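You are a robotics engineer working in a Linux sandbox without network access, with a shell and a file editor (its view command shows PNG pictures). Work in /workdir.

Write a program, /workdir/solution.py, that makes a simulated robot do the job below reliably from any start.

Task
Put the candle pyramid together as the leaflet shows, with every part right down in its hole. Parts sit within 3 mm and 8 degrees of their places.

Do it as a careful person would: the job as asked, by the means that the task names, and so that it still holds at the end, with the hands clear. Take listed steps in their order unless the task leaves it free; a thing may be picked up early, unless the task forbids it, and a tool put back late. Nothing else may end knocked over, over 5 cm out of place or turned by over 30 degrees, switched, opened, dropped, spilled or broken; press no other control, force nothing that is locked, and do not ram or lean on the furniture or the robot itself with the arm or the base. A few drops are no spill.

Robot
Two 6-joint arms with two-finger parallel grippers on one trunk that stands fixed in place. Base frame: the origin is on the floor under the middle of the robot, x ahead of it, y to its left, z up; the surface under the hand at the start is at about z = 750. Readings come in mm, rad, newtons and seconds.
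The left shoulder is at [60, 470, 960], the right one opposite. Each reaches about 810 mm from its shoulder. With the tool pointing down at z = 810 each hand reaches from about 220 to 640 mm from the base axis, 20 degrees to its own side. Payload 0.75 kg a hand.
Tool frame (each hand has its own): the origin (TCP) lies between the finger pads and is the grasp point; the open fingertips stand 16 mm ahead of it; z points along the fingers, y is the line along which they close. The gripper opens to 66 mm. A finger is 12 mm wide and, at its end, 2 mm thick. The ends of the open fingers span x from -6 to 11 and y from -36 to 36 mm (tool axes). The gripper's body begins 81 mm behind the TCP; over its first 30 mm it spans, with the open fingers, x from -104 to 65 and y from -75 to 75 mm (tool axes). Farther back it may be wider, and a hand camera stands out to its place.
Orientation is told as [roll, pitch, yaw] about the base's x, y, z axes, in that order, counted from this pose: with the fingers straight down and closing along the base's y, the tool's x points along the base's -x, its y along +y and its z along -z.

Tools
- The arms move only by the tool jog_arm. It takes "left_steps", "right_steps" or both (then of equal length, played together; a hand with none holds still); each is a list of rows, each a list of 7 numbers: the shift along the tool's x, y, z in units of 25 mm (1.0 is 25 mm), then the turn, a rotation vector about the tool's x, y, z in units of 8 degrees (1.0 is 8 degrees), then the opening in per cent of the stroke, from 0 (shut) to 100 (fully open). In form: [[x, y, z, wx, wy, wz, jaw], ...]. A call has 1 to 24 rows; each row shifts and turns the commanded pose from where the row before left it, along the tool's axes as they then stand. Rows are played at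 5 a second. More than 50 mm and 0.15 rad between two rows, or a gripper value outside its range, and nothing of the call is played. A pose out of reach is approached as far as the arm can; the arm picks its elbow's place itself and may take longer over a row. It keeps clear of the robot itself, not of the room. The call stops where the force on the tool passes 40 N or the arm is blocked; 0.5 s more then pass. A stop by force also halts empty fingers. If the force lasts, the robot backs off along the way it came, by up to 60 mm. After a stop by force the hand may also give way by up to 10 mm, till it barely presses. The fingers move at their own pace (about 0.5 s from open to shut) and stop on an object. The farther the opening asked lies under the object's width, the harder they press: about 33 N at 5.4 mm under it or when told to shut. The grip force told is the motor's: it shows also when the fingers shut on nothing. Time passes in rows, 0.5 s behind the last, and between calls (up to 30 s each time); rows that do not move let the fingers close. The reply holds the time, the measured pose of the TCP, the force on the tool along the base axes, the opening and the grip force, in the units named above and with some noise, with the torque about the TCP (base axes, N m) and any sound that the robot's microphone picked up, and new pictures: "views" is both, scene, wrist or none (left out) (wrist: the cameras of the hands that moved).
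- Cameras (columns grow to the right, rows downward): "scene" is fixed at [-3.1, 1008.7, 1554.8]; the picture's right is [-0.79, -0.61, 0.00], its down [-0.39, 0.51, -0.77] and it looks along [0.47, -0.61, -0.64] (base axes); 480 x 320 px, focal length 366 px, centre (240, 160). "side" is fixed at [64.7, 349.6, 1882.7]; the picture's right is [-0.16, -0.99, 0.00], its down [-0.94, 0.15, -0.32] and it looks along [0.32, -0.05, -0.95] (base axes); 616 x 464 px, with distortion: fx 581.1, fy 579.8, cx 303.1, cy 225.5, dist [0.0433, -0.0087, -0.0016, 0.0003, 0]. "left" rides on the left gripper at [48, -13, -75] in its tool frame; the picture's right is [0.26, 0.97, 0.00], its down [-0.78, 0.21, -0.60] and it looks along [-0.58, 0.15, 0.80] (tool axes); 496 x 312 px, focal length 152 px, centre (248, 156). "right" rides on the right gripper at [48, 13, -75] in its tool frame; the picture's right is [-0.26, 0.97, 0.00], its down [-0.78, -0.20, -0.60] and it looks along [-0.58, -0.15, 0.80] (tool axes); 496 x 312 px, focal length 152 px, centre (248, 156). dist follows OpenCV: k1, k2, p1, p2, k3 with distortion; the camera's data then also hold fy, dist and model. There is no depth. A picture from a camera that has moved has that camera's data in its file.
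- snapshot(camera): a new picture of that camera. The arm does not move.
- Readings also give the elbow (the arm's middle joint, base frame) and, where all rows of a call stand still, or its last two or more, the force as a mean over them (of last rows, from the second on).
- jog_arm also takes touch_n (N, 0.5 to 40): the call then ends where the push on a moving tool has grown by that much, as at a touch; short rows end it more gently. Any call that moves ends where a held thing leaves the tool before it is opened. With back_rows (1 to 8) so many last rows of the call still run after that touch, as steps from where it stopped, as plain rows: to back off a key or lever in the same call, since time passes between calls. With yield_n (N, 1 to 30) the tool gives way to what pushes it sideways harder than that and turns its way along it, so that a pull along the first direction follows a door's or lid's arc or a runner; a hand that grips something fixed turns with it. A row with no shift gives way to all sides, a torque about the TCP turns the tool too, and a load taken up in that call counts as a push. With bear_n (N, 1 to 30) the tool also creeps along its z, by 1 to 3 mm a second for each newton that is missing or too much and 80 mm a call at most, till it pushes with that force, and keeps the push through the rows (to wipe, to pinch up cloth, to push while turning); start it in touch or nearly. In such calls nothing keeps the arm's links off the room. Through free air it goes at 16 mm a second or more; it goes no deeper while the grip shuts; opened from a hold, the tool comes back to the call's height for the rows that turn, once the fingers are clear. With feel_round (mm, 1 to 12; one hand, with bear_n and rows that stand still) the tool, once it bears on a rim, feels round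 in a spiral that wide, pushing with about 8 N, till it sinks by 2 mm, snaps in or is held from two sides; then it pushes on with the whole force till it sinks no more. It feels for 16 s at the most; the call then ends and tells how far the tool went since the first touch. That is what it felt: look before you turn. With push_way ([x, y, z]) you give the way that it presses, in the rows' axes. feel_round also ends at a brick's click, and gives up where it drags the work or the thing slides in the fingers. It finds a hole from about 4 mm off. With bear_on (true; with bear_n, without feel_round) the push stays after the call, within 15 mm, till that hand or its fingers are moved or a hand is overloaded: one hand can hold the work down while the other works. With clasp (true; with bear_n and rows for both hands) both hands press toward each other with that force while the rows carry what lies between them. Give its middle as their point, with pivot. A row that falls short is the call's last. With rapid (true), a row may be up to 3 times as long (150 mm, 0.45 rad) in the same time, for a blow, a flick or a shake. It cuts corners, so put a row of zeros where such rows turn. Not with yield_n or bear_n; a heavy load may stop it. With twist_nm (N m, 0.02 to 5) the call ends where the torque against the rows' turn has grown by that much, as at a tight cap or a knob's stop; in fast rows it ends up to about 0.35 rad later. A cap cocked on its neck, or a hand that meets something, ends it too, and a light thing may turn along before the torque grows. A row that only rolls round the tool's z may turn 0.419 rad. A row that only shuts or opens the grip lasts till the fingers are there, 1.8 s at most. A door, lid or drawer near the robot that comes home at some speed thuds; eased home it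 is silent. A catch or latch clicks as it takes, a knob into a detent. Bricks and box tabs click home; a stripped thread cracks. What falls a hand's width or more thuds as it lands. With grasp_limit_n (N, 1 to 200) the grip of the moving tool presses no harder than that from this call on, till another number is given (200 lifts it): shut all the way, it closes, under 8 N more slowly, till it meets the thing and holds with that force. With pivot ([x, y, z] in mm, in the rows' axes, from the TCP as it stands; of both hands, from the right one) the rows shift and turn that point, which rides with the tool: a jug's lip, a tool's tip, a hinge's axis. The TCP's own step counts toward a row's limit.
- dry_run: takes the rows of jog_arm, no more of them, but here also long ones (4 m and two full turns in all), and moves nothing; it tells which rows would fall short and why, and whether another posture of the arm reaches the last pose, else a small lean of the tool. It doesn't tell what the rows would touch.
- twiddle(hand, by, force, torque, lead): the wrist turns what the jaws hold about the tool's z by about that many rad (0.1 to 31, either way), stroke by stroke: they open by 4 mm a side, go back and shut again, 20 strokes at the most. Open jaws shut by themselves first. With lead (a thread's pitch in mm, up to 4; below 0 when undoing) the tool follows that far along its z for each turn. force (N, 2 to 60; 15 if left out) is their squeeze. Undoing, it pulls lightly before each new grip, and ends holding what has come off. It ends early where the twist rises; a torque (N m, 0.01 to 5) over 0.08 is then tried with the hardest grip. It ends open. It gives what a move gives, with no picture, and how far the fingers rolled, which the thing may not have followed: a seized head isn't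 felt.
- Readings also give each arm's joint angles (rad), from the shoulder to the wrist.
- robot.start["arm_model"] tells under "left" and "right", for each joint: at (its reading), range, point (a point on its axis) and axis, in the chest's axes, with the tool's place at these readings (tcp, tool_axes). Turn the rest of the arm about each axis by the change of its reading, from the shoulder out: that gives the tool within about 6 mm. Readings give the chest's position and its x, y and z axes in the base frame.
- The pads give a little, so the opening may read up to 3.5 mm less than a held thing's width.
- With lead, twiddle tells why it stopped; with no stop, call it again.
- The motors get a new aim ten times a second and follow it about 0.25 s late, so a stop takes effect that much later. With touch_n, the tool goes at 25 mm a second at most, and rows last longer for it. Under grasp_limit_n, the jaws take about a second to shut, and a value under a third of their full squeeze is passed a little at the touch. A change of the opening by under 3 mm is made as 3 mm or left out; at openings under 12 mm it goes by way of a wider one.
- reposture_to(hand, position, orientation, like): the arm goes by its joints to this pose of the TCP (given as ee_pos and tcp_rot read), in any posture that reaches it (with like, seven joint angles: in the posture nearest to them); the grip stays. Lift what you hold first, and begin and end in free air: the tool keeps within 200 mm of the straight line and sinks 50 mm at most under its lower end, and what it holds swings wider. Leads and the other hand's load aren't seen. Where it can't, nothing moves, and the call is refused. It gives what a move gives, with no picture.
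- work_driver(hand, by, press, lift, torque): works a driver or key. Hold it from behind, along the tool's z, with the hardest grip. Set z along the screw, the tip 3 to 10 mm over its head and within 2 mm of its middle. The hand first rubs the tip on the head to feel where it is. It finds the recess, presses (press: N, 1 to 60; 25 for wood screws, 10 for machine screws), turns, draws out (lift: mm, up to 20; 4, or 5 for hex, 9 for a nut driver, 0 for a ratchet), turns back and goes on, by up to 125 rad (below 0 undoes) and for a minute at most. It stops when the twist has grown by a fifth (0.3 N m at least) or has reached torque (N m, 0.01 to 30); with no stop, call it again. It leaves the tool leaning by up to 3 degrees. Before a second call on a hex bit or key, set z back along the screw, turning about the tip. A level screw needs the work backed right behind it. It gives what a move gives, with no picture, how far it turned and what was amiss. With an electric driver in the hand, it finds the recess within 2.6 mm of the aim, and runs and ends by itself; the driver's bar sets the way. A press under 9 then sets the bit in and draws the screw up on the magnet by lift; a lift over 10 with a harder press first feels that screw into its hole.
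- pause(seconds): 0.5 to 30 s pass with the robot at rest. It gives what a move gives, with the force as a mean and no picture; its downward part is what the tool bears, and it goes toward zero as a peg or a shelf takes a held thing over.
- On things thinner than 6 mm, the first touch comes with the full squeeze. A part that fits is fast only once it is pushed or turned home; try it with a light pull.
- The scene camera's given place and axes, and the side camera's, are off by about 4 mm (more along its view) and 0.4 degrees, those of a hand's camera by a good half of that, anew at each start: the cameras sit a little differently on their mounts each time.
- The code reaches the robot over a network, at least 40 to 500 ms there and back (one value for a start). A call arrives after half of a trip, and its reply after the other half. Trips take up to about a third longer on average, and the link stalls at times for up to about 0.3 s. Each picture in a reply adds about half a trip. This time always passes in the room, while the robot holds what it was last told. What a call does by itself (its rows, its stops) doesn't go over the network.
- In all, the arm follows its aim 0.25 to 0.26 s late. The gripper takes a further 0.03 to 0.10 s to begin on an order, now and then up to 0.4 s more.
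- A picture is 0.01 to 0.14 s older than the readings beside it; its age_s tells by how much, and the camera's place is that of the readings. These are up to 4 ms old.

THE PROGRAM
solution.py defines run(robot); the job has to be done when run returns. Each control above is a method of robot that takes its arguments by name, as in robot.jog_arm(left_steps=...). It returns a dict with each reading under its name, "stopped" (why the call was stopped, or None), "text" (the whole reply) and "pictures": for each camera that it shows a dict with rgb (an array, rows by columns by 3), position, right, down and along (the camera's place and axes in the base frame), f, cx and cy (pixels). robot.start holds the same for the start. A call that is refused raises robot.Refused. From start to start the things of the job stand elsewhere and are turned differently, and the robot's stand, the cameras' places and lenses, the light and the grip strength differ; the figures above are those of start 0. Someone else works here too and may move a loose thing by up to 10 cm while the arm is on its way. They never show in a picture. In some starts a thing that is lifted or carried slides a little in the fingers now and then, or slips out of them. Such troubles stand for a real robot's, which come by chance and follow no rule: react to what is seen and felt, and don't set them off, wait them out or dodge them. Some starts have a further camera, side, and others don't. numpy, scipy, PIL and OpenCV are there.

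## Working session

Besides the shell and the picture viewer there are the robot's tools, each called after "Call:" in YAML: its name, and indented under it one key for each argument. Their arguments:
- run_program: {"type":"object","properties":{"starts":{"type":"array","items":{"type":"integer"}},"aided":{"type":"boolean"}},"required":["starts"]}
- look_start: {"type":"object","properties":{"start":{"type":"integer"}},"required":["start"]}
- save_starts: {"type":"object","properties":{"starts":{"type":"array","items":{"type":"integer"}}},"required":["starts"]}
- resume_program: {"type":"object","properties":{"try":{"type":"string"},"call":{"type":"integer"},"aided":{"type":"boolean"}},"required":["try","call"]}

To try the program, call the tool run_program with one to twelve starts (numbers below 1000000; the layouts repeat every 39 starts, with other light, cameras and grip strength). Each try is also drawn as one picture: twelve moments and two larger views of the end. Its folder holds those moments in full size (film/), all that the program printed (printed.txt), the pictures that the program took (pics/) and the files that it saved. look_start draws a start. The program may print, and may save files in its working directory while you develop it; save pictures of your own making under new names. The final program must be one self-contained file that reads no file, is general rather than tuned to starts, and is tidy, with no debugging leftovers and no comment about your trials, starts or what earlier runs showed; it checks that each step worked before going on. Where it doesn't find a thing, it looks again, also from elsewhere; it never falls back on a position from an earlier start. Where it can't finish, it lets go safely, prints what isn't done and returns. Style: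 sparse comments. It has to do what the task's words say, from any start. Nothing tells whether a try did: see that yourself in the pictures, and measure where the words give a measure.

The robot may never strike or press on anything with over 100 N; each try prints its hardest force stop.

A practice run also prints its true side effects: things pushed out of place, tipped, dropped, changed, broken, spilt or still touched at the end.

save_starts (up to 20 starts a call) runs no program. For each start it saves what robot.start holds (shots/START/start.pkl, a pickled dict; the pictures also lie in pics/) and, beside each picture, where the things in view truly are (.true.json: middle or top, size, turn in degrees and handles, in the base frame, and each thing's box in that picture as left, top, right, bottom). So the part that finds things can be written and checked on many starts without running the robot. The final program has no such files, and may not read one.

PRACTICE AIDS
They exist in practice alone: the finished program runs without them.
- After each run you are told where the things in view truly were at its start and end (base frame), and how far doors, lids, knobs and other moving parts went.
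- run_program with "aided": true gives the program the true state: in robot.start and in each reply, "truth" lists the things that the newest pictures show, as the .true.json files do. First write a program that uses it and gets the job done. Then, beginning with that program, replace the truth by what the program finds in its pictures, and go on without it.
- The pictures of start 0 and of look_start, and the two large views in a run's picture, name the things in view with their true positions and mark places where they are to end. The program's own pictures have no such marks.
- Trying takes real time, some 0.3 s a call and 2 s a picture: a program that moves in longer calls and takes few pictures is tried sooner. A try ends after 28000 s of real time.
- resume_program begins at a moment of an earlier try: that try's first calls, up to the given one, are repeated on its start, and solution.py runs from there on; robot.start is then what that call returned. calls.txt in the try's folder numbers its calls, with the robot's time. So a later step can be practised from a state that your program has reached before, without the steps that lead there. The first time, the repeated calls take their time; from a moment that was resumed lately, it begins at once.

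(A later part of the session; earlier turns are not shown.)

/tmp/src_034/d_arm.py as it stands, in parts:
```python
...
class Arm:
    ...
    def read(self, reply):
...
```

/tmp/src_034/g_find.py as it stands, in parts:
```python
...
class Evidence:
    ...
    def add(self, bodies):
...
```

View /workdir/v/m.png

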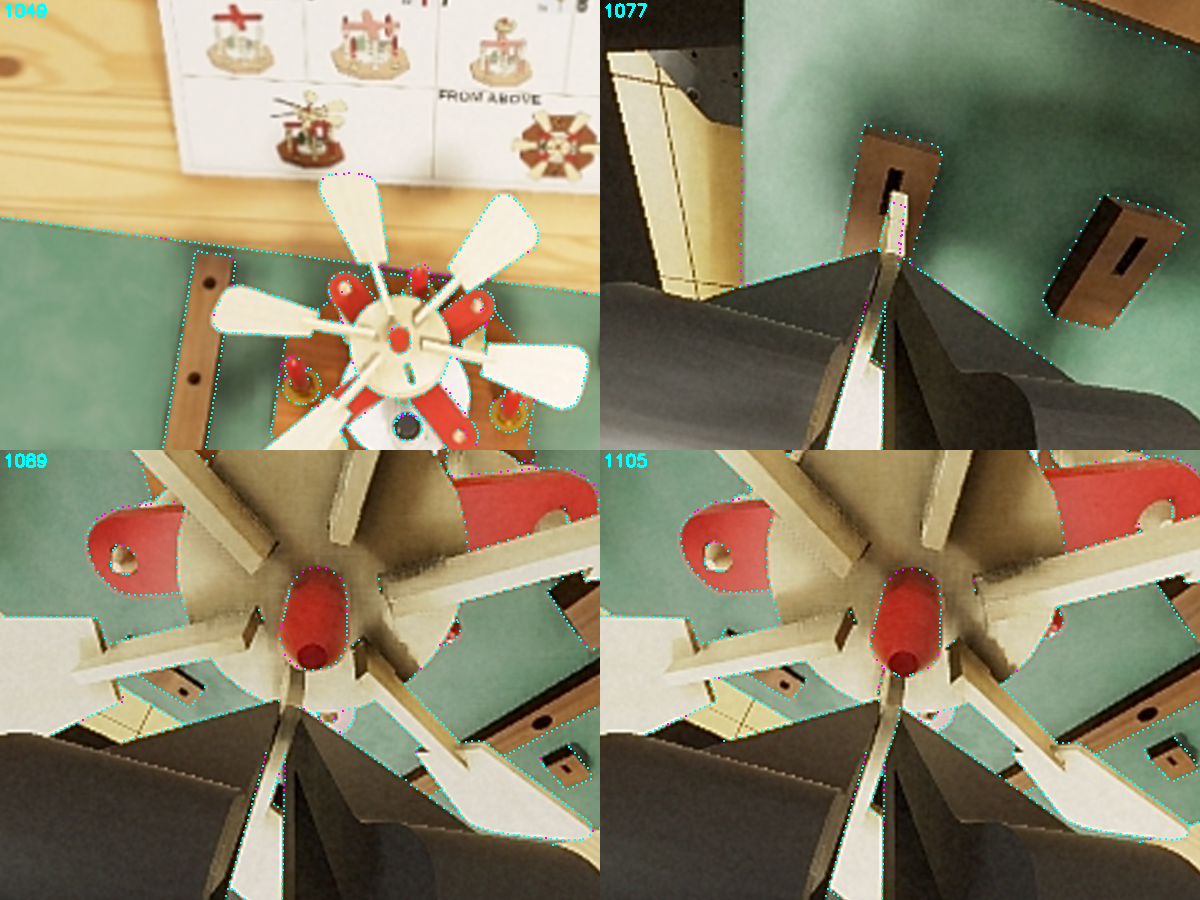

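```bash
cd /workdir && cat src/a_geo.py src/b_parts.py
```

```text
import contextlib
import itertools
import math

import cv2
import numpy as np
from scipy.spatial import ConvexHull

X, Y, Z = np.eye(3)
DEG = math.pi / 180
MAT, TABLE, RACK, BOARD, BRASS, CREAM, WHITE, RED, GREEN, BLACK, STEEL, HOLE, OTHER = range(13)


# ---------------------------------------------------------------- poses

def norm(v):
    return float(np.linalg.norm(v))


def unit(v):
    v = np.asarray(v, float)
    return v / (np.linalg.norm(v, axis=-1, keepdims=True) + 1e-12)


def dot(a, b):
    return np.einsum('...i,...i->...', a, b)


def cross(a, b):
    a, b, ahead, behind = np.asarray(a), np.asarray(b), [1, 2, 0], [2, 0, 1]
    return a[..., ahead] * b[..., behind] - a[..., behind] * b[..., ahead]


def rot(v):
    return cv2.Rodrigues(np.asarray(v, float))[0]


def rotvec(R):
    v = np.array([R[2, 1] - R[1, 2], R[0, 2] - R[2, 0], R[1, 0] - R[0, 1]]) / 2
    s, c = norm(v), (np.trace(R) - 1) / 2
    if c < -0.99:
        return cv2.Rodrigues(np.ascontiguousarray(R))[0].ravel()
    return v * (math.atan2(s, c) / s if s > 1e-12 else 1.0)


def pose(p=(0, 0, 0), R=None):
    T = np.eye(4)
    T[:3, 3] = p
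    if R is not None:
        T[:3, :3] = R
    return T


def spin(angle, axis=Z, about=(0, 0, 0)):
    R = rot(np.asarray(axis, float) * angle)
    return pose(np.asarray(about, float) - R @ about, R)


def inv(T):
    return pose(-T[:3, :3].T @ T[:3, 3], T[:3, :3].T)


def apply(T, P):
    return np.asarray(P, float) @ T[:3, :3].T + T[:3, 3]


def shifted(T, d):
    return pose(T[:3, 3] + d, T[:3, :3])


def nudge(T, d):
    """Shift by d[:3] and turn by d[3:] about the pose's own origin, in the outer axes."""
    return pose(T[:3, 3] + d[:3], rot(d[3:]) @ T[:3, :3])


def gap(T, T0):
    return np.r_[T[:3, 3] - T0[:3, 3], rotvec(T[:3, :3] @ T0[:3, :3].T)]


def angle(a, b):
    return math.atan2(norm(cross(a, b)), float(np.dot(a, b)))


def swing(a, b):
    axis = cross(a, b)
    if norm(axis) < 1e-9:
        axis = cross(a, X if abs(a[0]) < 0.9 else Y)
    return rot(unit(axis) * angle(a, b))


def wrap(a, period=2 * math.pi):
    return (a + period / 2) % period - period / 2


# ---------------------------------------------------------------- shapes

def polygon(r, n, turn=0.0):
    return [(r * math.cos(a), r * math.sin(a)) for a in np.arange(n) * 2 * math.pi / n + turn]


class Shape:
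    """A union of cone frustums and convex hulls, with the edges that a camera can see on it."""

    def __init__(self, step=2.0):
        self.step = step
        self.cones, self.hulls, self.edges = [], [], []

    def _edge(self, P, tangent, n1, n2, spacing, colour):
        parts = np.broadcast_arrays(P, tangent, n1, n2)
        self.edges.append(np.c_[np.hstack(parts), np.tile([spacing, colour], (len(P), 1))])

    def _circle(self, r):
        a = np.linspace(0, 2 * math.pi, int(np.clip(round(r * 1.6 / self.step) * 4, 12, 120)), endpoint=False)
        return np.c_[np.cos(a), np.sin(a), 0 * a], np.c_[-np.sin(a), np.cos(a), 0 * a]

    def _line(self, a, b):
        n = int(max(2, round(norm(b - a) / self.step)))
        return a + np.outer((np.arange(n) + 0.5) / n, b - a), unit(b - a), norm(b - a) / n

    def lathe(self, colour, profile, at=(0, 0, 0)):
        at = np.array(at, float)
        full = np.array([(0, profile[0][1]), *profile, (0, profile[-1][1])], float)
        slope = unit(np.diff(full, axis=0))
        for (r0, z0), (r1, z1) in zip(profile, profile[1:]):
            if z1 > z0:
                self.cones.append([*(at + z0 * Z), *Z, r0, r1, z1 - z0, colour])
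        for (r, z), a, b in zip(full[1:], slope, slope[1:]):
            if r > 0.5 and a[0] * b[1] - a[1] * b[0] > 0.05:
                out, along = self._circle(r)
                self._edge(at + r * out + z * Z, along, out * a[1] - Z * a[0], out * b[1] - Z * b[0],
                           2 * math.pi * r / len(out), -1)
        return self

    def hull(self, colour, points, edges=True):
        points = np.asarray(points, float)
        h = ConvexHull(points)
        _, first = np.unique(np.round(h.equations, 5) + 0.0, axis=0, return_index=True)
        self.hulls.append((h.equations[first], points, colour))
        found = {}
        for f, (corners, others) in enumerate(zip(h.simplices, h.neighbors)):
            for k, g in enumerate(others):
                if edges and h.equations[f, :3] @ h.equations[g, :3] < 0.9995:
                    found[tuple(sorted(np.delete(corners, k)))] = h.equations[f, :3], h.equations[g, :3]
        for (i, j), normals in sorted(found.items()):
            P, along, spacing = self._line(points[i], points[j])
            self._edge(P, along, *normals, spacing, -1)
        return self

    def prism(self, colour, outline, z0, z1, T=np.eye(4), edges=True):
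        return self.hull(colour, apply(T, [(x, y, z) for z in (z0, z1) for x, y in outline]), edges)

    def box(self, colour, xs, ys, zs, T=np.eye(4), edges=True):
        return self.hull(colour, apply(T, list(itertools.product(xs, ys, zs))), edges)

    def hole(self, at, r, facing=Z, colour=HOLE):
        out, along = self._circle(r)
        self._edge(np.add(at, r * out), along, facing, out, 2 * math.pi * r / len(out), colour)
        return self

    def slot(self, xs, ys, z, T=np.eye(4)):
        corners = apply(T, [(xs[0], ys[0], z), (xs[1], ys[0], z), (xs[1], ys[1], z), (xs[0], ys[1], z)])
        for a, b in zip(corners, np.roll(corners, -1, 0)):
            P, along, spacing = self._line(a, b)
            self._edge(P, along, Z, cross(along, Z), spacing, HOLE)
        return self

    def done(self):
        self.cones = np.array(self.cones, float).reshape(-1, 10)
        self.edges = np.vstack(self.edges) if self.edges else np.zeros((0, 14))
        c = self.cones
        balls = [np.c_[c[:, :3] + c[:, 3:6] * c[:, 8:9] / 2, np.hypot(c[:, 6:8].max(1), c[:, 8] / 2)]]
        for _, points, _ in self.hulls:
            middle = (points.min(0) + points.max(0)) / 2
            balls.append([[*middle, np.linalg.norm(points - middle, axis=1).max()]])
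        self.balls = np.vstack(balls)
        self.colours = np.r_[c[:, 9], [h[2] for h in self.hulls]].astype(int)
        low, high = (self.balls[:, :3] - self.balls[:, 3:]).min(0), (self.balls[:, :3] + self.balls[:, 3:]).max(0)
        self.middle = (low + high) / 2
        self.radius = (np.linalg.norm(self.balls[:, :3] - self.middle, axis=1) + self.balls[:, 3]).max()
        counts = np.maximum(1, np.round(c[:, 8] / self.step)).astype(int)
        self.flanks = np.array([(k, (i + 0.5) / n, side, c[k, 8] / n) for k, n in enumerate(counts)
                                for i in range(n) for side in (-1, 1)]).reshape(-1, 4)
        return self

    def surface(self, spacing):
        """Points spread over the shape's skin, and their colours."""
        found = []
        for *at, _, _, _, r0, r1, h, colour in self.cones:
            profile = np.array([(0, 0), (r0, 0), (r1, h), (0, h)])
            for a, b in zip(profile, profile[1:]):
                for r, z in np.linspace(a, b, 2 + int(norm(b - a) / spacing)):
                    ring = np.array(polygon(r, 3 + int(6.3 * r / spacing)))
                    found.append(np.c_[ring + at[:2], np.tile((at[2] + z, colour), (len(ring), 1))])
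        for _, points, colour in self.hulls:
            for a, b, c in points[ConvexHull(points).simplices]:
                n = 1 + int(max(norm(b - a), norm(c - a), norm(c - b)) / spacing)
                u, v = np.nonzero(np.add.outer(np.arange(n + 1), np.arange(n + 1)) <= n)
                found.append(np.c_[a + np.outer(u / n, b - a) + np.outer(v / n, c - a), np.full(len(u), colour)])
        found = np.vstack(found)
        found = found[np.argsort(-np.linalg.norm(found[:, :3] - self.middle, axis=1))]
        found = found[np.unique(np.floor(found[:, :3] / spacing), axis=0, return_index=True)[1]]
        found = found[self.distance(found[:, :3], 1.0) > -0.3]
        return found[:, :3], found[:, 3].astype(int)

    def outline(self, eye):
        """Edge points with their tangent, outward way, spacing, the colour inside a mark and whether they count."""
        e = self.edges
        sight = eye - e[:, :3]
        f1, f2 = dot(e[:, 6:9], sight), dot(e[:, 9:12], sight)
        mark = e[:, 13] >= 0
        usable = np.where(mark, f1 > 0.15 * np.linalg.norm(sight, axis=1), f1 * f2 < 0)
        out = np.where(mark[:, None], e[:, 9:12], e[:, 6:9] + e[:, 9:12])
        k, share, side, spacing = self.flanks.T
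        c = self.cones[k.astype(int)]
        axis, slope = c[:, 3:6], (c[:, 7] - c[:, 6]) / c[:, 8]
        v = eye - c[:, :3]
        height = dot(v, axis)
        v = v - height[:, None] * axis
        cos = (c[:, 6] + slope * height) / (np.linalg.norm(v, axis=1) + 1e-9)
        seen, cos, v = np.abs(cos) < 0.97, np.clip(cos, -1, 1), unit(v)
        way = cos[:, None] * v + (side * np.sqrt(1 - cos ** 2))[:, None] * cross(axis, v)
        h = share * c[:, 8]
        P = c[:, :3] + h[:, None] * axis + (c[:, 6] + slope * h)[:, None] * way
        return (np.vstack([e[:, :3], P]), np.vstack([e[:, 3:6], unit(axis + slope[:, None] * way)]),
                np.vstack([out, way - slope[:, None] * axis]), np.r_[e[:, 12], spacing],
                np.r_[e[:, 13], -np.ones(len(P))].astype(int), np.r_[usable, seen])

    def cast(self, eye, rays):
        """Distance along each unit ray to the shape, and the colour met."""
        depth, colour = np.full(len(rays), np.inf), np.full(len(rays), OTHER)
        v = self.balls[:, :3] - eye
        ahead = rays @ v.T
        outside = dot(v, v) - self.balls[:, 3] ** 2
        i, k = np.nonzero((outside < 0) | ((ahead > 0) & (ahead ** 2 > outside)))
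        t = np.full(len(i), np.inf)
        round_ = k < len(self.cones)
        with np.errstate(all='ignore'):
            t[round_] = self._meet_cones(eye, rays[i[round_]], self.cones[k[round_]])
            for h in np.unique(k[~round_]):
                planes, m = self.hulls[h - len(self.cones)][0], k == h
                rate = rays[i[m]] @ planes[:, :3].T
                reach = -(planes[:, :3] @ eye + planes[:, 3]) / rate
                enter = np.where(rate < 0, reach, -np.inf).max(1)
                leave = np.where(rate >= 0, reach, np.inf).min(1)
                t[m] = np.where((enter < leave) & (enter > 0), enter, np.inf)
        order = np.argsort(-t)
        order = order[np.isfinite(t[order])]
        depth[i[order]], colour[i[order]] = t[order], self.colours[k[order]]
        return depth, colour

    @staticmethod
    def _meet_cones(eye, d, c):
        o, axis, slope = eye - c[:, :3], c[:, 3:6], (c[:, 7] - c[:, 6]) / c[:, 8]
        oz, dz = dot(o, axis), dot(d, axis)
        r, dr = c[:, 6] + slope * oz, slope * dz
        A, B, C = 1 - dz ** 2 - dr ** 2, dot(o, d) - oz * dz - r * dr, dot(o, o) - oz ** 2 - r ** 2
        best = np.full(len(d), np.inf)
        for t in ((-B - np.sqrt(B * B - A * C)) / A, (-B + np.sqrt(B * B - A * C)) / A):
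            best = np.where((t > 0) & (t < best) & (np.abs(oz + t * dz - c[:, 8] / 2) <= c[:, 8] / 2), t, best)
        for t in (-oz / dz, (c[:, 8] - oz) / dz):
            best = np.where((t > 0) & (t < best) & (A * t * t + 2 * B * t + C <= 0), t, best)
        return best

    def distance(self, P, within=30.0):
        """Signed distance of points from the shape, cut off at `within`."""
        best = np.full(len(P), within)
        b = self.balls
        i, k = np.nonzero(dot(P, P)[:, None] - 2 * P @ b[:, :3].T + dot(b[:, :3], b[:, :3]) < (b[:, 3] + within) ** 2)
        round_ = k < len(self.cones)
        c = self.cones[k[round_]]
        o = P[i[round_]] - c[:, :3]
        h = dot(o, c[:, 3:6])
        side = np.sqrt(np.maximum(dot(o, o) - h * h, 0)) - c[:, 6] - (c[:, 7] - c[:, 6]) * np.clip(h / c[:, 8], 0, 1)
        end = np.maximum(-h, h - c[:, 8])
        np.minimum.at(best, i[round_], np.where((side > 0) & (end > 0), np.hypot(side, end), np.maximum(side, end)))
        for h in np.unique(k[~round_]):
            planes, m = self.hulls[h - len(self.cones)][0], i[k == h]
            best[m] = np.minimum(best[m], (P[m] @ planes[:, :3].T + planes[:, 3]).max(1))
        return best


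def cast(bodies, eye, rays):
    """Nearest hit among (shape, pose) pairs: distance, colour and the body's index."""
    depth, colour, which = np.full(len(rays), np.inf), np.full(len(rays), OTHER), np.full(len(rays), -1)
    for n, (shape, T) in enumerate(bodies):
        v = apply(T, shape.middle) - eye
        outside = v @ v - shape.radius ** 2
        near = np.nonzero(rays @ v > math.sqrt(outside))[0] if outside > 0 else np.arange(len(rays))
        if len(near):
            t, c = shape.cast(apply(inv(T), eye), rays[near] @ T[:3, :3])
            m = t < depth[near]
            depth[near[m]], colour[near[m]], which[near[m]] = t[m], c[m], n
    return depth, colour, which


# ---------------------------------------------------------------- the kit (mm; origin under the middle of the base)

BOARD_TOP, POST_AT, CUP_AT, PEG_AT, SLOT_AT = 19.8, 48.0, 83.1, 34.0, 22.1
MAT_X, MAT_Y = (-234.4, 112.7), (-458.0, 416.6)
QUARTERS = np.arange(4) * math.pi / 2


def kit_shape():
    s = Shape(4.0).box(MAT, MAT_X, MAT_Y, (-2, 0))
    racks = [(-45.5, 169.8, 144.5, 15.1, 19.8), (-45.7, -245, 144.5, 15, 15.9), (64.5, -175.1, 19.9, 19.9, 29.8),
             (-170.2, -135.2, 20.1, 20.1, 19.6), (-193, 15.2, 12.6, 35.2, 8.1)]
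    racks += [(-185 + 89.5 * i, 262.6, 12, 21.9, 14.8) for i in range(2)]
    racks += [(-185 + 84.7 * i, -322.8, 12, 21.9, 14.8) for i in range(4)]
    for x, y, a, b, h in racks:
        s.box(RACK, (x - a, x + a), (y - b, y + b), (0, h))
    return s.done()


def base_shape():
    s = Shape(3.0).prism(BOARD, polygon(110.2, 8, math.pi / 8), 0, BOARD_TOP)
    for a in QUARTERS:
        cup = apply(spin(a), (CUP_AT, 0, 0))
        s.hole(apply(spin(a), (POST_AT, POST_AT, BOARD_TOP)), 5.0)
        s.lathe(BRASS, [(14.9, BOARD_TOP), (14.9, 23), (9.9, 23), (9.9, 33.9)], cup).hole(cup + 33.9 * Z, 7.2)
    return s.lathe(BRASS, [(11.1, BOARD_TOP), (11.1, 25.1)]).hole((0, 0, 25.1), 3.0).done()


def post_shape():
    return Shape().lathe(CREAM, [
        (4, 0), (5, 3), (5, 15), (9.1, 15), (9.1, 28.5), (6, 33), (9.2, 38), (7.6, 42.5), (7.5, 97), (9.2, 100),
        (6, 105.5), (9.1, 110), (9.1, 124), (4.1, 124), (4.1, 135.5), (1.5, 142.5)]).done()


def candle_shape():
    return Shape().lathe(RED, [(5.1, 0), (6.9, 4), (6.9, 65.2), (2.1, 70.3)]).done()


def fir_shape():
    s = Shape().lathe(CREAM, [(3, 0), (4, 2), (4, 8)]).lathe(BOARD, [(11.2, 8), (11.2, 11.8), (3.8, 11.8), (3.8, 16.6)])
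    return s.lathe(GREEN, [(13.2, 16.6), (13.2, 25), (10.8, 27), (10.8, 37.7), (7.7, 40), (7.7, 51.7), (2.6, 54),
                           (0.5, 64.5)]).done()


def snowman_shape():
    s = Shape().lathe(WHITE, [(3, 0), (4, 2), (4, 8), (9.6, 8), (13.6, 14.2), (13.6, 23.7), (8.7, 32.4), (10.4, 36.8),
                              (10.4, 43.3), (7, 48)])
    return s.lathe(BLACK, [(10.6, 48), (10.6, 49.6), (7.2, 49.6), (7.2, 62.4)]).done()


def disc_shape():
    s = Shape(3.0).lathe(STEEL, [(1, 0), (2.6, 5), (2.6, 19)]).lathe(WHITE, [(50.8, 19), (50.8, 27.3)])
    s.lathe(CREAM, [(7.9, 27.3), (7.9, 49)]).hole((0, 0, 49), 3.1)
    return s.hole((PEG_AT, 0, 27.3), 3.8).hole((-PEG_AT, 0, 27.3), 3.8).done()


def cross_shape():
    s = Shape()
    end = [(67.8 + 12.2 * math.cos(a), 12.2 * math.sin(a)) for a in np.linspace(-1, 1, 9) * math.pi / 2]
    for a in (1, 3):
        s.prism(RED, end + [(-x, y) for x, y in end], 0, 10.5, spin(a * math.pi / 4))
    s.lathe(RED, [(24, 0), (24, 10.5)]).hole((0, 0, 10.5), 3.3)
    for a in QUARTERS:
        s.hole(apply(spin(a), (POST_AT, POST_AT, 10.5)), 4.1)
    return s.done()


def hub_shape():
    s = Shape().lathe(STEEL, [(1, 0), (2.6, 5), (2.6, 104)])
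    s.lathe(CREAM, [(9.4, 104), (9.4, 128.2), (34.1, 128.2), (34.1, 146.2)])
    s.lathe(RED, [(7.1, 146.2), (7.1, 166), (2.6, 173)])
    for k in range(6):
        s.slot((SLOT_AT - 7.1, SLOT_AT + 7.1), (-2.1, 2.1), 146.2, spin(k * math.pi / 3))
    return s.done()


def vane_shape():
    s = Shape().box(CREAM, (-7.1, 44), (-2.1, 2.1), (0, 12.6)).box(CREAM, (-7.1, 7.1), (-2.1, 2.1), (-15, 0))
    edge = [(36, 11), (92, 22.3), (98, 20.8), (102.5, 16), (104, 8)]
    return s.prism(CREAM, edge + [(x, -y) for x, y in edge], -1.4, 1.4, pose((0, 0, 6.3), rot(X * 29 * DEG))).done()


PAD = np.array([2.5, 0, 10])


def tool(heading, tilt=0.0):
    """Fingers down, then tipped by `tilt` toward `heading`; the camera is on the near side."""
    return rot(Z * heading) @ rot(-Y * tilt) @ np.diag([-1.0, 1, -1])


class Grasp:
    """The tool's pose on a part, the part's width there and how little that hold is liked.

    `askew` is the angle by which the pads are off the faces that they close on."""

    def __init__(self, at, heading, tilt, width, cost, short=0, roll=0, askew=0):
        self.T = pose(at, rot(X * (roll + askew) * DEG) @ tool(heading, tilt * DEG)) @ pose(-PAD - short * Z)
        self.width, self.askew, self.cost = width, askew * DEG, cost + short / 4 + abs(askew) / 12


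def round_grasps(*places, best=20):
    return [Grasp((0, 0, h), 0, tilt, width, cost + abs(tilt - best) / 30 + 1.5 * (tilt < 0), short)
            for h, width, cost, steepest, flattest in places for tilt in (-15, -5, 5, 15, *range(-140, 141, 10))
            for short in (0, 3.5) if steepest <= abs(tilt) <= flattest and (not short or abs(tilt) >= 40)]


class Kind:
    """A sort of part. Its origin is the tip that goes into a hole; `folds` is its symmetry, 0 if it is round."""

    def __init__(self, name, shape, count, folds, key, rests, holders, grasps):
        self.name, self.shape, self.count, self.folds, self.key = name, shape, count, folds, np.array(key, float)
        self.rests, self.holders, self.grasps = [rot(np.array(r) * DEG) for r in rests], holders, grasps
        self.points = shape.surface(4.0)[0]
        skin, colours = shape.surface(2.0)
        pick = np.random.default_rng(0).permutation(len(skin))[:170]
        self.skin, self.colours = skin[pick], colours[pick]
        self.normals = unit(np.stack([shape.distance(self.skin + d) - shape.distance(self.skin - d)
                                      for d in 0.4 * np.eye(3)], 1))
        self.colour = np.bincount(colours).argmax()
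        self.lying = next((R for R in self.rests if abs(R[2, 2]) < 0.25), None)

    def look_alikes(self, T):
        """This pose, and those that a rough look may take for it."""
        if self is CROSS and T[2, 2] < 0:
            return [T @ spin(math.pi, X, (0, 0, 5.25))]
        if self in (POST, CANDLE, SNOWMAN, FIR) and abs(T[2, 2]) < 0.7:
            return [T, T @ spin(math.pi, X, self.skin[self.colours == self.colour].mean(0) * Z)]
        if self is HUB and not -0.4 < T[2, 2] < 0.4:
            return [T] + [pose(apply(T, self.key), rot(Z * a) @ self.rests[-1]) @ pose(-self.key) for a in self.spins()[::2]]
        if self is VANE:
            flat = pose(apply(T, self.key), rot(Z * math.atan2(T[1, 0], T[0, 0])) @ rot(X * -29 * DEG)) @ pose(-self.key)
            return [U @ spin(a, X, (0, 0, 6.3)) for U in (T, flat) for a in (0, math.pi)]
        return [T]

    def spins(self):
        return np.arange(self.folds or 36) * 2 * math.pi / (self.folds or 36)


def tipped(*angles):
    return [(0, a, 0) for a in angles]


RACK_X = (-165, -85, -5, 75)
DISC = Kind('snow disc', disc_shape(), 1, 0, (0, 0, 25), tipped(0, 21, 35), [(pose((-170.2, -135, 0)), 19)],
            round_grasps((40, 15.8, 0, 0, 50), best=10))
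FIR = Kind('fir', fir_shape(), 1, 0, (0, 0, 30), tipped(0, 101), [(pose((-192.8, 15.2 + y, -0.6)), 8) for y in (22, -22)],
           round_grasps((35.5, 21.6, 0, 0, 100), (48.5, 15.4, 0.3, 0, 100), (22, 26.4, 1, 50, 110)))
SNOWMAN = Kind('snowman', snowman_shape(), 1, 0, (0, 0, 22), tipped(0, 95), FIR.holders,
               round_grasps((44, 20.8, 0, 0, 40), (61, 14.4, 0.4, 0, 90), (20, 27.2, 1, 40, 110)))
POST = Kind('post', post_shape(), 4, 0, (0, 0, 70), tipped(0, 90), [(pose((x, 170, 4.6)), 15) for x in RACK_X],
            round_grasps((118, 18.2, 0, 0, 90), (75, 15, 0.6, 20, 110), (52, 15, 1.2, 70, 110)))
CROSS = Kind('cross frame', cross_shape(), 1, 4, (0, 0, 8), tipped(0), [], [
    Grasp(rot(Z * a) @ (r, 0, 10.5), a + heading, tilt, width, cost + abs(tilt - 5) / 30)
    for a, r, width, cost in ((0, 0, 48, 0), (math.pi / 4, 38, 24.4, 0.8)) for heading in (0, math.pi)[:1 + (r > 0)]
    for tilt in range(-20, 51, 10)])
CANDLE = Kind('candle', candle_shape(), 4, 0, (0, 0, 40), tipped(0, 90), [(pose((x, -245, 0)), 16) for x in RACK_X],
              round_grasps((59, 13.8, 0, 0, 110), (65, 13.8, 0.6, 0, 100), (42, 13.8, 0.5, 20, 110), (20, 13.8, 1, 70, 110)))
HUB = Kind('hub shaft', hub_shape(), 1, 0, (0, 0, 137), tipped(0, 78, 90, 139), [(pose((64.5, -175.1, -0.5)), 30)],
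           round_grasps((159, 14.2, 0, 0, 70), (112, 18.8, 1.5, 90, 140), best=25))
VANE = Kind('vane', vane_shape(), 6, 1, (72, 0, 6), [(roll, 0, 0) for roll in (0, -29, -70, 70, 151, 180)],
            [(pose((x, y, 16.2), rot(Z * math.copysign(math.pi / 2, y)) @ rot(Y * 3.5 * DEG)), 13.6)
             for x, y in [(-185.3 + 89.6 * i, 255) for i in range(2)] + [(-185 + 84.7 * i, -315.2) for i in range(4)]],
            [Grasp((min(x, 23 - min(tilt * math.cos(heading), 0) ** 2 / 380), 0, z), heading, tilt, 4.2,
                   cost + abs(tilt - 10) / 30 + (tilt < 0))
             for x, z, cost in ((4, 12, 0), (11, 12, 0.5), (23, 10.5, 2.2)) for heading in (0, math.pi)
             for tilt in range(-50, 61, 10)])
VANE.lying = rot(Y * 10.5 * DEG) @ rot(X * -25 * DEG)
PICKUPS = [Grasp(at, heading, tilt, width, cost + abs(tilt - 10) / 30, roll=roll, askew=askew)
           for at, width, roll, cost in (
               ((4, 0, 12), 4.2, 0, 0), ((23, 0, 10.5), 4.2, 0, 0.3), ((0, 0, -10), 4.2, 180, 0),
               ((25, 0, 3), 4.2, 180, 0.5), ((27, -3, 6.3), 12.6, 90, 0.5), ((27, 3, 6.3), 12.6, -90, 0.5),
               ((78, -8.7, 1.5), 2.8, 119, 1), ((78, 8.7, 11.1), 2.8, -61, 1))
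           for heading in (0, math.pi) for tilt in range(-30, 61, 10) for askew in (0, -15, 15, -30, 30)]
FINIAL = [Grasp((0, 0, h), 0, tilt, 14.2, abs(tilt - 15) / 30 + (h - 160) / 8)
          for h in (160, 164, 167, 169) for tilt in range(-10, 51, 10)]
KINDS = DISC, CROSS, HUB, VANE, POST, SNOWMAN, FIR, CANDLE
```

```bash
cd /workdir && awk 'length>120{c[FILENAME]++} END{for(f in c) print f,c[f]}' src/*.py; python - <<'EOF'
import ast,re,glob
src=''.join(open(f).read() for f in sorted(glob.glob('src/?_*.py')))
tree=ast.parse(src); names=set()
for n in ast.walk(tree):
    if isinstance(n,(ast.FunctionDef,ast.ClassDef)): names.add(n.name)
    elif isinstance(n,ast.Name) and isinstance(n.ctx,ast.Store): names.add(n.id)
    elif isinstance(n,ast.Attribute) and isinstance(n.ctx,ast.Store): names.add(n.attr)
    elif isinstance(n,ast.arg): names.add(n.arg)
loads=set()
for n in ast.walk(tree):
    if isinstance(n,ast.Name) and isinstance(n.ctx,ast.Load): loads.add(n.id)
    elif isinstance(n,ast.Attribute) and isinstance(n.ctx,ast.Load): loads.add(n.attr)
print(sorted(names-loads))
for n in ast.walk(tree):
    if isinstance(n,ast.FunctionDef):
        st={m.id for m in ast.walk(n) if isinstance(m,ast.Name) and isinstance(m.ctx,ast.Store)}|{a.arg for a in n.args.args}
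        ld={m.id for m in ast.walk(n) if isinstance(m,ast.Name) and isinstance(m.ctx,ast.Load)}
        if st-ld-{'_','self'}: print(n.name,st-ld-{'_','self'})
EOF
python -m pyflakes --version 2>&1 | head -1
```

```text
src/e_cell.py 2
src/b_parts.py 4
src/j_job.py 2
src/g_find.py 2
src/i_hands.py 5
src/f_paths.py 4
src/c_vision.py 3
src/h_plan.py 4
['_', 'wrap']
python3.13: No module named pyflakes
```

```bash
cd /workdir && awk 'length>120{print FILENAME":"FNR": "$0}' src/*.py; grep -n "#" src/*.py | grep -v "# -----" | cut -c1-200
```

```text
src/b_parts.py:130:             return [T] + [pose(apply(T, self.key), rot(Z * a) @ self.rests[-1]) @ pose(-self.key) for a in self.spins()[::2]]
src/b_parts.py:132:             flat = pose(apply(T, self.key), rot(Z * math.atan2(T[1, 0], T[0, 0])) @ rot(X * -29 * DEG)) @ pose(-self.key)
src/b_parts.py:147: FIR = Kind('fir', fir_shape(), 1, 0, (0, 0, 30), tipped(0, 101), [(pose((-192.8, 15.2 + y, -0.6)), 8) for y in (22, -22)],
src/b_parts.py:158:               round_grasps((59, 13.8, 0, 0, 110), (65, 13.8, 0.6, 0, 100), (42, 13.8, 0.5, 20, 110), (20, 13.8, 1, 70, 110)))
src/c_vision.py:139:         depth, colour, which = view.cast(np.vstack([rows[:, 3:5] - 0.3 * rows[:, 5:7], rows[:, 3:5] + 0.9 * rows[:, 5:7]]))
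src/c_vision.py:182:         return s[i[best]] + np.clip(0.25 * (lo - hi) / np.minimum(lo - 2 * mid + hi, -1e-6), -0.5, 0.5), quality[n, best]
src/c_vision.py:218:     """Share of the targets' outline, or of that of one material, which the pictures bear out, and its number of points."""
src/e_cell.py:152:                        key=lambda c: self._remainder(J, miss, c)[1] ** 2 + 0.07 * c.sum() + ((J * c * 0.06 * DEG) ** 2).sum())
src/e_cell.py:291:         """Takes the hand's picture and finds where the hand truly is against the kit; a pressed hand teaches nothing."""
src/f_paths.py:55:         """Whether the straight way in joint space keeps `need` mm clear; less is asked near the given tight postures."""
src/f_paths.py:76:     width, held = (arm.width, apply(part.node.T, part.kind.points)) if part else (max(arm.width, arm.opening * 0.66), None)
src/f_paths.py:113:             yield [lifted(q, h, way, (h > 60) * n / 150) for q, h, way in zip((start, start, goal, goal), heights, kinds)]
src/f_paths.py:145:     """The posture for a pose; given a point on the tool, it may lean a little about that where the arm is at its limit."""
src/g_find.py:19:         depth, colour, _ = (a.reshape(self.u.shape) for a in cast([(b.shape, b.world()) for b in bodies], view.eye(), rays))
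src/g_find.py:170:     """The covariance of a pose whose errors are given as shifts and turns about a point at this offset from its origin."""
src/h_plan.py:125:         T = pose(RNG.uniform((330, -150, 880), (520, 150, 1080)), rot(unit(RNG.normal(size=3)) * math.pi * RNG.random() ** 0.4))
src/h_plan.py:130:                 found.append((awkwardness(giver, q) + awkwardness(taker, other) + grasp.cost + T[2, 3] / 150, len(found), q, grasp))
src/h_plan.py:212:     for x, y, heading, tilt in itertools.product(range(-180, 50, 40), range(-400, 400, 40), range(-90, 91, 45), (0, 30)):
src/h_plan.py:293:                         best = Move(part, Seat(part.node.T, [], self.cell.kit), stance.cost + grasp.cost + extra, stance, None)
src/i_hands.py:19:     """Fits a part to fresh views, allowing it ever larger moves. Tells how well they bear it out, None if it is hidden."""
src/i_hands.py:100:     a, b = (cv2.remap(shade, (uv + side * e.normal[end]).astype(np.float32), None, cv2.INTER_LINEAR) for side in (-1, 1))
src/i_hands.py:117:         score = track(cell, [view], part, about(spread(1, 1), pad), about(spread((4, 0.3, 4), (6, 30, 6)) + 40 * slip, pad))
src/i_hands.py:197:         if back and (norm(moved[:3]) > 4 or norm(moved[3:]) > 7 * DEG or arm.solve(shifted(goal(0), Z * stance.rise)) is None):
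src/i_hands.py:472:     good = score is not None and norm(d[:2]) < (2.2 if strict else 3.5 + play) and d[2] < 2.6 - 0.6 * strict and tilt < 8 * DEG
src/j_job.py:224:                 dial.setdefault(round(math.atan2(T[1, 0], T[0, 0]) / DEG) % 360, Seat(T, seat.gates, seat.on, True, turn=turn))
src/j_job.py:239:                     costs = [move.cost if move else math.inf for part in parts for move in [planner.plan([part], seats)]]
src/c_vision.py:5:# Material, mean of (log R/G, log B/G, log brightness) against the mat's, Cholesky factor of the spread; in hundredths.
src/d_arm.py:25:# How far each joint rests from its aim after it has turned down, and up; and how far that may differ.
src/d_arm.py:30:# Spread of the errors learnt from pictures: zero, give and gain of each joint, stand, tool, rest at this posture.
src/j_job.py:218:        # Vanes go in so that they balance, and the hub is turned to suit the arm.
```

```bash
cd /workdir && cat src/h_plan.py
```

```text
# ---------------------------------------------------------------- choosing grasps

def awkwardness(arm, q):
    near_limit = np.maximum(0.25 - np.minimum(q - arm.low, arm.high - q), 0).sum()
    return 6 * near_limit + 0.35 * abs(q[3]) + 0.12 * abs(q[5]) + 3 * max(0.75 - q[2], 0) + 2 * max(0.5 - q[4], 0)


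def bad_memories(cell, hand):
    return sum(1.5 for T in cell.failed if norm(hand[:3, 3] - T[:3, 3]) < 12 and norm(gap(hand, T)[3:]) < 18 * DEG)


class Stance:
    """How an arm takes or leaves a part: the grasp, the part's pose, the opening and the clear way in and out."""

    def __init__(self, site, grasp, T, opening, way, cost):
        self.arm, self.rise = site.arm, site.rise
        self.grasp, self.T, self.opening, self.way, self.cost = grasp, T, opening, way, cost


def clearance(cell, part, T, within=10.0, ignore=()):
    """The least distance of a part at this pose from the kit and the other parts."""
    P = apply(T, part.kind.points)
    bodies = [(b.shape, b.world()) for b in (*cell.fixtures, cell.room)]
    bodies += [(p.kind.shape, p.world()) for p in cell.parts if p is not part and p not in ignore]
    return min(shape.distance(apply(inv(U), P), within).min() for shape, U in bodies)


class Site:
    """A pose of a part, with the stances that an arm has there.

    `rise` is how far the part is lifted out or lowered in, and `aimed` tells that its tip has to be in view."""

    def __init__(self, cell, arm, part, T, rise=10.0, spins=None, ignore=()):
        self.cell, self.arm, self.part, self.T = cell, arm, part, T
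        self.spins, self.ignore = part.kind.spins() if spins is None else spins, [part, *ignore]
        clear = (h for h in np.arange(rise, 160, 6) if clearance(cell, part, shifted(T, Z * h), ignore=ignore) > 6)
        self.rise = rise and next(clear, 160)
        self.sweeps, self.reached, self.best, self.aimed, self.extra = {}, {}, {}, False, []

    def sweep(self, width, with_part):
        if (width, with_part) not in self.sweeps:
            extra = self.extra + [(self.part.kind.shape, self.T)] * with_part
            self.sweeps[width, with_part] = Sweep(self.cell, self.arm, width, None, self.ignore, extra, alone=True)
        return self.sweeps[width, with_part]

    def reachable(self, grasp):
        if grasp not in self.reached:
            arm, found = self.arm, []
            tip = inv(grasp.T @ arm.mount)[:3, 3]
            blind = self.aimed * min(max(math.atan2(abs(tip[1]), tip[2]) / DEG - 42, 0) / 10, 2.5) ** 2
            for a in self.spins:
                q = arm.ik(self.T @ spin(a) @ grasp.T)
                if arm.allows(q):
                    found.append((blind + awkwardness(arm, q) + bad_memories(self.cell, self.T @ spin(a) @ grasp.T), a))
            self.reached[grasp] = sorted(found)
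        return self.reached[grasp]

    def bound(self, grasp):
        found = self.reachable(grasp)
        return found[0][0] if found else math.inf

    def stance(self, grasp):
        if grasp not in self.best:
            best = None
            for cost, a in self.reachable(grasp):
                if best and cost >= best.cost:
                    break
                found = self.check(grasp, self.T @ spin(a), cost)
                if found and (best is None or found.cost < best.cost):
                    best = found
            self.best[grasp] = best
        return self.best[grasp]

    def room(self, sweep, hand, moves, enough):
        """The least room of the hand at these shifts of its pose; negative where the arm doesn't reach."""
        for move in (moves[-1], *moves[:-1]):
            T = shifted(hand, move)
            q = self.arm.solve(T)
            reached = q is not None and q[2] > 0.5 and np.minimum(q - self.arm.low, self.arm.high - q).min() > 0.02
            enough = sweep.room(q, T, enough) if reached else -9.0
            if enough < 0:
                break
        return enough

    def check(self, grasp, T, cost):
        hand = T @ grasp.T
        lifts = np.outer(np.linspace(0, self.rise, 2 + int(self.rise / 15)), Z)
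        held = self.room(self.sweep(grasp.width, False), hand, lifts, 6.0)
        best = None
        for spare, extra in ((20, 0), (13, 0.4), (8, 1)) if held >= 0 else ():
            opening = min(grasp.width + spare, 66)
            for way in (-hand[:3, 2], unit(Z - hand[:3, 2]), Z):
                room = self.room(self.sweep(opening, True), hand, np.outer((0, 0.25, 0.6, 1), way * BACK_OFF), held)
                if room >= 0:
                    total = cost + extra + 3 * (1 - room / 6) ** 2
                    if best is None or total < best.cost:
                        best = Stance(self, grasp, T, opening, way, total)
                    if room >= 2:
                        return best
        return best


def transfer(source, target, limit=math.inf):
    """The cheapest grasp that works at both sites: its cost and the two stances."""
    best = None
    bounds = [(g.cost + source.bound(g) + target.bound(g), k) for k, g in enumerate(source.part.kind.grasps)]
    for bound, k in sorted(bounds):
        if bound >= limit:
            break
        grasp = source.part.kind.grasps[k]
        take = source.stance(grasp)
        leave = take and target.stance(grasp)
        if leave and grasp.cost + take.cost + leave.cost < limit:
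            limit = grasp.cost + take.cost + leave.cost
            best = limit, take, leave
    return best


def meeting(cell, part):
    """The holding arm's posture and the other arm's stance for passing a part from hand to hand."""
    giver, taker, found = part.arm, cell.other(part.arm), []
    for _ in range(2500):
        T = pose(RNG.uniform((330, -150, 880), (520, 150, 1080)), rot(unit(RNG.normal(size=3)) * math.pi * RNG.random() ** 0.4))
        q = giver.ik(T @ inv(part.node.T))
        for grasp in part.kind.grasps if giver.allows(q) and awkwardness(giver, q) < 1.5 else ():
            other = taker.ik(T @ grasp.T) if grasp.cost < 1.3 else None
            if taker.allows(other):
                found.append((awkwardness(giver, q) + awkwardness(taker, other) + grasp.cost + T[2, 3] / 150, len(found), q, grasp))
    sweep = sweep_now(cell, giver)
    for _, _, q, grasp in sorted(found)[:400]:
        if sweep.room(q, enough=25.0) > 24:
            site = Site(cell, taker, part, giver.hand(q) @ part.node.T, 0)
            site.extra = hand_bodies(giver, q, giver.width)
            stance = site.stance(grasp)
            if stance and stance.cost < 3:
                return q, stance
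    raise Trouble('the hands have no place to meet')


def seats_of(cell, kind):
    """Where parts of this kind belong."""
    home = {part.kind: part.node for part in cell.parts if part.seat}
    if kind in (FIR, SNOWMAN):
        return [Seat(pose((x, 0, 19.3)), [8], home[DISC], True) for x in (PEG_AT, -PEG_AT) if DISC in home]
    if kind is VANE:
        return [Seat(spin(k * math.pi / 3) @ pose((SLOT_AT + 0.25, 0, 146.2)), [15], home[HUB], True)
                for k in range(6) if HUB in home]
    at, gates = {DISC: ((0, 0, 6.7), [18.4]), POST: ((POST_AT, POST_AT, 4.8), [15]), CROSS: ((0, 0, 129.3), [18]),
                 CANDLE: ((CUP_AT, 0, 21.5), [12.4]), HUB: ((0, 0, 38.7), [101.1, 17])}[kind]
    return [Seat(pose(apply(spin(a), at)), gates, cell.base, True) for a in QUARTERS[:kind.count]]


def vacant(cell, part, seats):
    others = [p.world()[:3, 3] for p in cell.parts if p is not part]
    return [seat for seat in seats if all(norm(seat.world()[:3, 3] - at) > 12 for at in others)]


def in_the_way(cell, kind, seat):
    """The loose parts that lie in a seat or over it."""
    P = np.vstack([apply(seat.world(), kind.points) + Z * h for h in (0, 12, 24)])
    return [p for p in cell.parts if not p.seat and p.kind.shape.distance(apply(inv(p.world()), P), 2.0).min() < 1]


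def in_holder(part):
    """The pose of the holder in which a part stands or leans, or None."""
    for T, depth in part.kind.holders:
        mouth = apply(inv(part.node.T) @ T, depth * Z)
        if norm(mouth[:2]) < 5 and abs(mouth[2] - depth) < 13 and angle(T[:3, 2], part.node.T[:3, 2]) < 20 * DEG:
            return T
    return None


def holders_of(cell, part):
    seats = [Seat(spin(1, rotvec(swing(T[:3, 2], Z)), apply(T, -8 * Z)) @ T, [depth], cell.kit)
             for T, depth in part.kind.holders if norm(gap(T, part.node.T)[:3]) > 5]
    return [seat for seat in vacant(cell, part, seats)
            if clearance(cell, part, shifted(seat.world(), Z * (seat.gates[0] + 8))) > 4]


def spots_of(cell, part, R, most):
    """Free places on the mat to lay a part at, tipped by R; those that suit both arms come first."""
    kind, found = part.kind, []
    height = 1 - (kind.points @ R[2]).min()
    for x, y, turn in itertools.product(range(-200, 50, 40), range(-400, 400, 40), range(0, 360, 30)):
        Q = rot(Z * turn * DEG) @ R
        T = pose((x, y, height) - Q @ kind.key * (1, 1, 0), Q)
        P = apply(T, kind.points[::6]) * (1, 1, 0)
        if P[:, 0].min() > MAT_X[0] + 10 and KIT.distance(P + 13 * Z, 13.0).min() > 12.5:
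            far = [norm(apply(cell.kit.T @ T, (0, 0, 0)) - arm.shoulder) for arm in cell.arms]
            found.append((max(far) + RNG.uniform(0, 60), len(found), Seat(T, [], cell.kit)))
    free = (seat for _, _, seat in sorted(found) if clearance(cell, part, shifted(seat.world(), Z * 20), 20.0) > 18)
    return list(itertools.islice(free, most))


def grasp_as_held(part):
    grasp = Grasp((0, 0, 0), 0, 0, part.arm.width + 1.5, 0)
    grasp.T = inv(part.node.T)
    return grasp


def lay_down(cell, part):
    """The hand's pose for leaving a held part on the mat, the height to come from, the opening and the way back."""
    arm, grasp = part.arm, grasp_as_held(part)
    for R in (part.kind.lying, part.kind.rests[0], swing(part.node.T[:3, :3].T @ -Z, Z)):
        for seat in spots_of(cell, part, R, 60) if R is not None else ():
            stance = Site(cell, arm, part, shifted(seat.world(), 4 * Z)).stance(grasp)
            if stance and stance.cost < 4:
                return stance.T @ grasp.T, stance.rise, stance.opening, stance.way
    sweep, found = sweep_now(cell, arm), []
    for x, y, heading, tilt in itertools.product(range(-180, 50, 40), range(-400, 400, 40), range(-90, 91, 45), (0, 30)):
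        R = tool(heading * DEG, tilt * DEG)
        hand = pose(apply(cell.kit.T, (x, y, 6 - ((sweep.points @ R[2]) - sweep.margins).min())), R)
        low, high = arm.solve(hand), arm.solve(shifted(hand, 25 * Z))
        if low is not None and high is not None and sweep.room(low) > 3:
            found.append((awkwardness(arm, low) - sweep.room(high, enough=30.0) / 10 - x / 100, len(found), hand))
    if not found:
        raise Trouble('there is no place for the %s' % part.kind.name)
    return min(found)[2], 25, min(arm.width + 15, 66), Z


def site_at(cell, arm, part, seat):
    rise = (seat.gates[0] if seat.gates else 0) + HOVER - seat.drop
    turning = [p for p in cell.parts if seat.turn and p.node.parent is seat.on]
    site = Site(cell, arm, part, shifted(seat.world(), Z * seat.drop), rise, None if seat.gates else [0.0], turning)
    site.aimed = bool(seat.gates)
    return site


class Move:
    """A part's way from where it is to a seat, in one grasp; with no stance to leave it in, into a hand."""

    def __init__(self, part, seat, cost, take, leave):
        self.part, self.seat, self.cost, self.take, self.leave = part, seat, cost, take, leave
        self.fair = cost < (9.0 if seat.final else 11.5)


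class Planner:
    """Finds the next move, by way of a holder or the mat where no single grasp will do."""

    GOOD, RELAY = 4.5, 1.5

    def __init__(self, cell):
        self.cell, self.sites = cell, {}

    def site(self, arm, part, seat):
        if (arm, part, seat) not in self.sites:
            self.sites[arm, part, seat] = (site_at(self.cell, arm, part, seat) if seat else
                                           Site(self.cell, arm, part, part.world()))
        return self.sites[arm, part, seat]

    def direct(self, part, seat, limit=math.inf, source=None):
        best = None
        for arm, extra in zip(self.cell.arms, (seat.cost, seat.cost + 0.5)):
            found = transfer(self.site(arm, part, source), self.site(arm, part, seat), limit - extra)
            if found:
                limit = found[0] + extra
                best = Move(part, seat, limit, *found[1:])
        return best

    def relayed(self, part, seats, stops, limit):
        best = None
        for stop in stops:
            first = self.direct(part, stop, limit - self.RELAY)
            for seat in seats if first else ():
                second = self.direct(part, seat, limit - self.RELAY - first.cost, stop)
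                if second:
                    limit = first.cost + self.RELAY + second.cost
                    best = Move(part, stop, limit, first.take, first.leave)
            if limit < 2 * self.GOOD - 1:
                break
        return best

    def plan(self, parts, seats):
        """The first move toward bringing one of the parts to one of the seats."""
        best = None
        for part, seat in itertools.product(parts, seats):
            best = self.direct(part, seat, best.cost if best else math.inf) or best
        for part in parts if not best or best.cost > self.GOOD else ():
            best = self.relayed(part, seats, holders_of(self.cell, part), best.cost if best else math.inf) or best
        return best or self.rescue(parts)

    def rescue(self, parts):
        """A fallen vane that suits no ordinary grasp is picked up in whatever way it offers."""
        best = None
        for part, arm in itertools.product(parts, self.cell.arms):
            site, extra = self.site(arm, part, None), 3 if part.node.T[2, 2] < 0.85 else 10
            for grasp in PICKUPS if part.kind is VANE and in_holder(part) is None else ():
                if site.bound(grasp) + grasp.cost + extra < (best.cost if best else math.inf):
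                    stance = site.stance(grasp)
                    if stance and (best is None or stance.cost + grasp.cost + extra < best.cost):
                        best = Move(part, Seat(part.node.T, [], self.cell.kit), stance.cost + grasp.cost + extra, stance, None)
        return best

    def detour(self, parts, seats, limit):
        """A first move by way of the mat; from there it may take a holder as well to get to a seat."""
        for part in parts:
            if part.kind.lying is not None and part.moves < 4:
                spots = spots_of(self.cell, part, part.kind.lying, 150)
                best = self.relayed(part, seats, spots, limit)
                if not best and limit == math.inf and in_holder(part) is None:
                    best = self.relayed(part, holders_of(self.cell, part), spots, limit)
                if best:
                    return best
        return None
```

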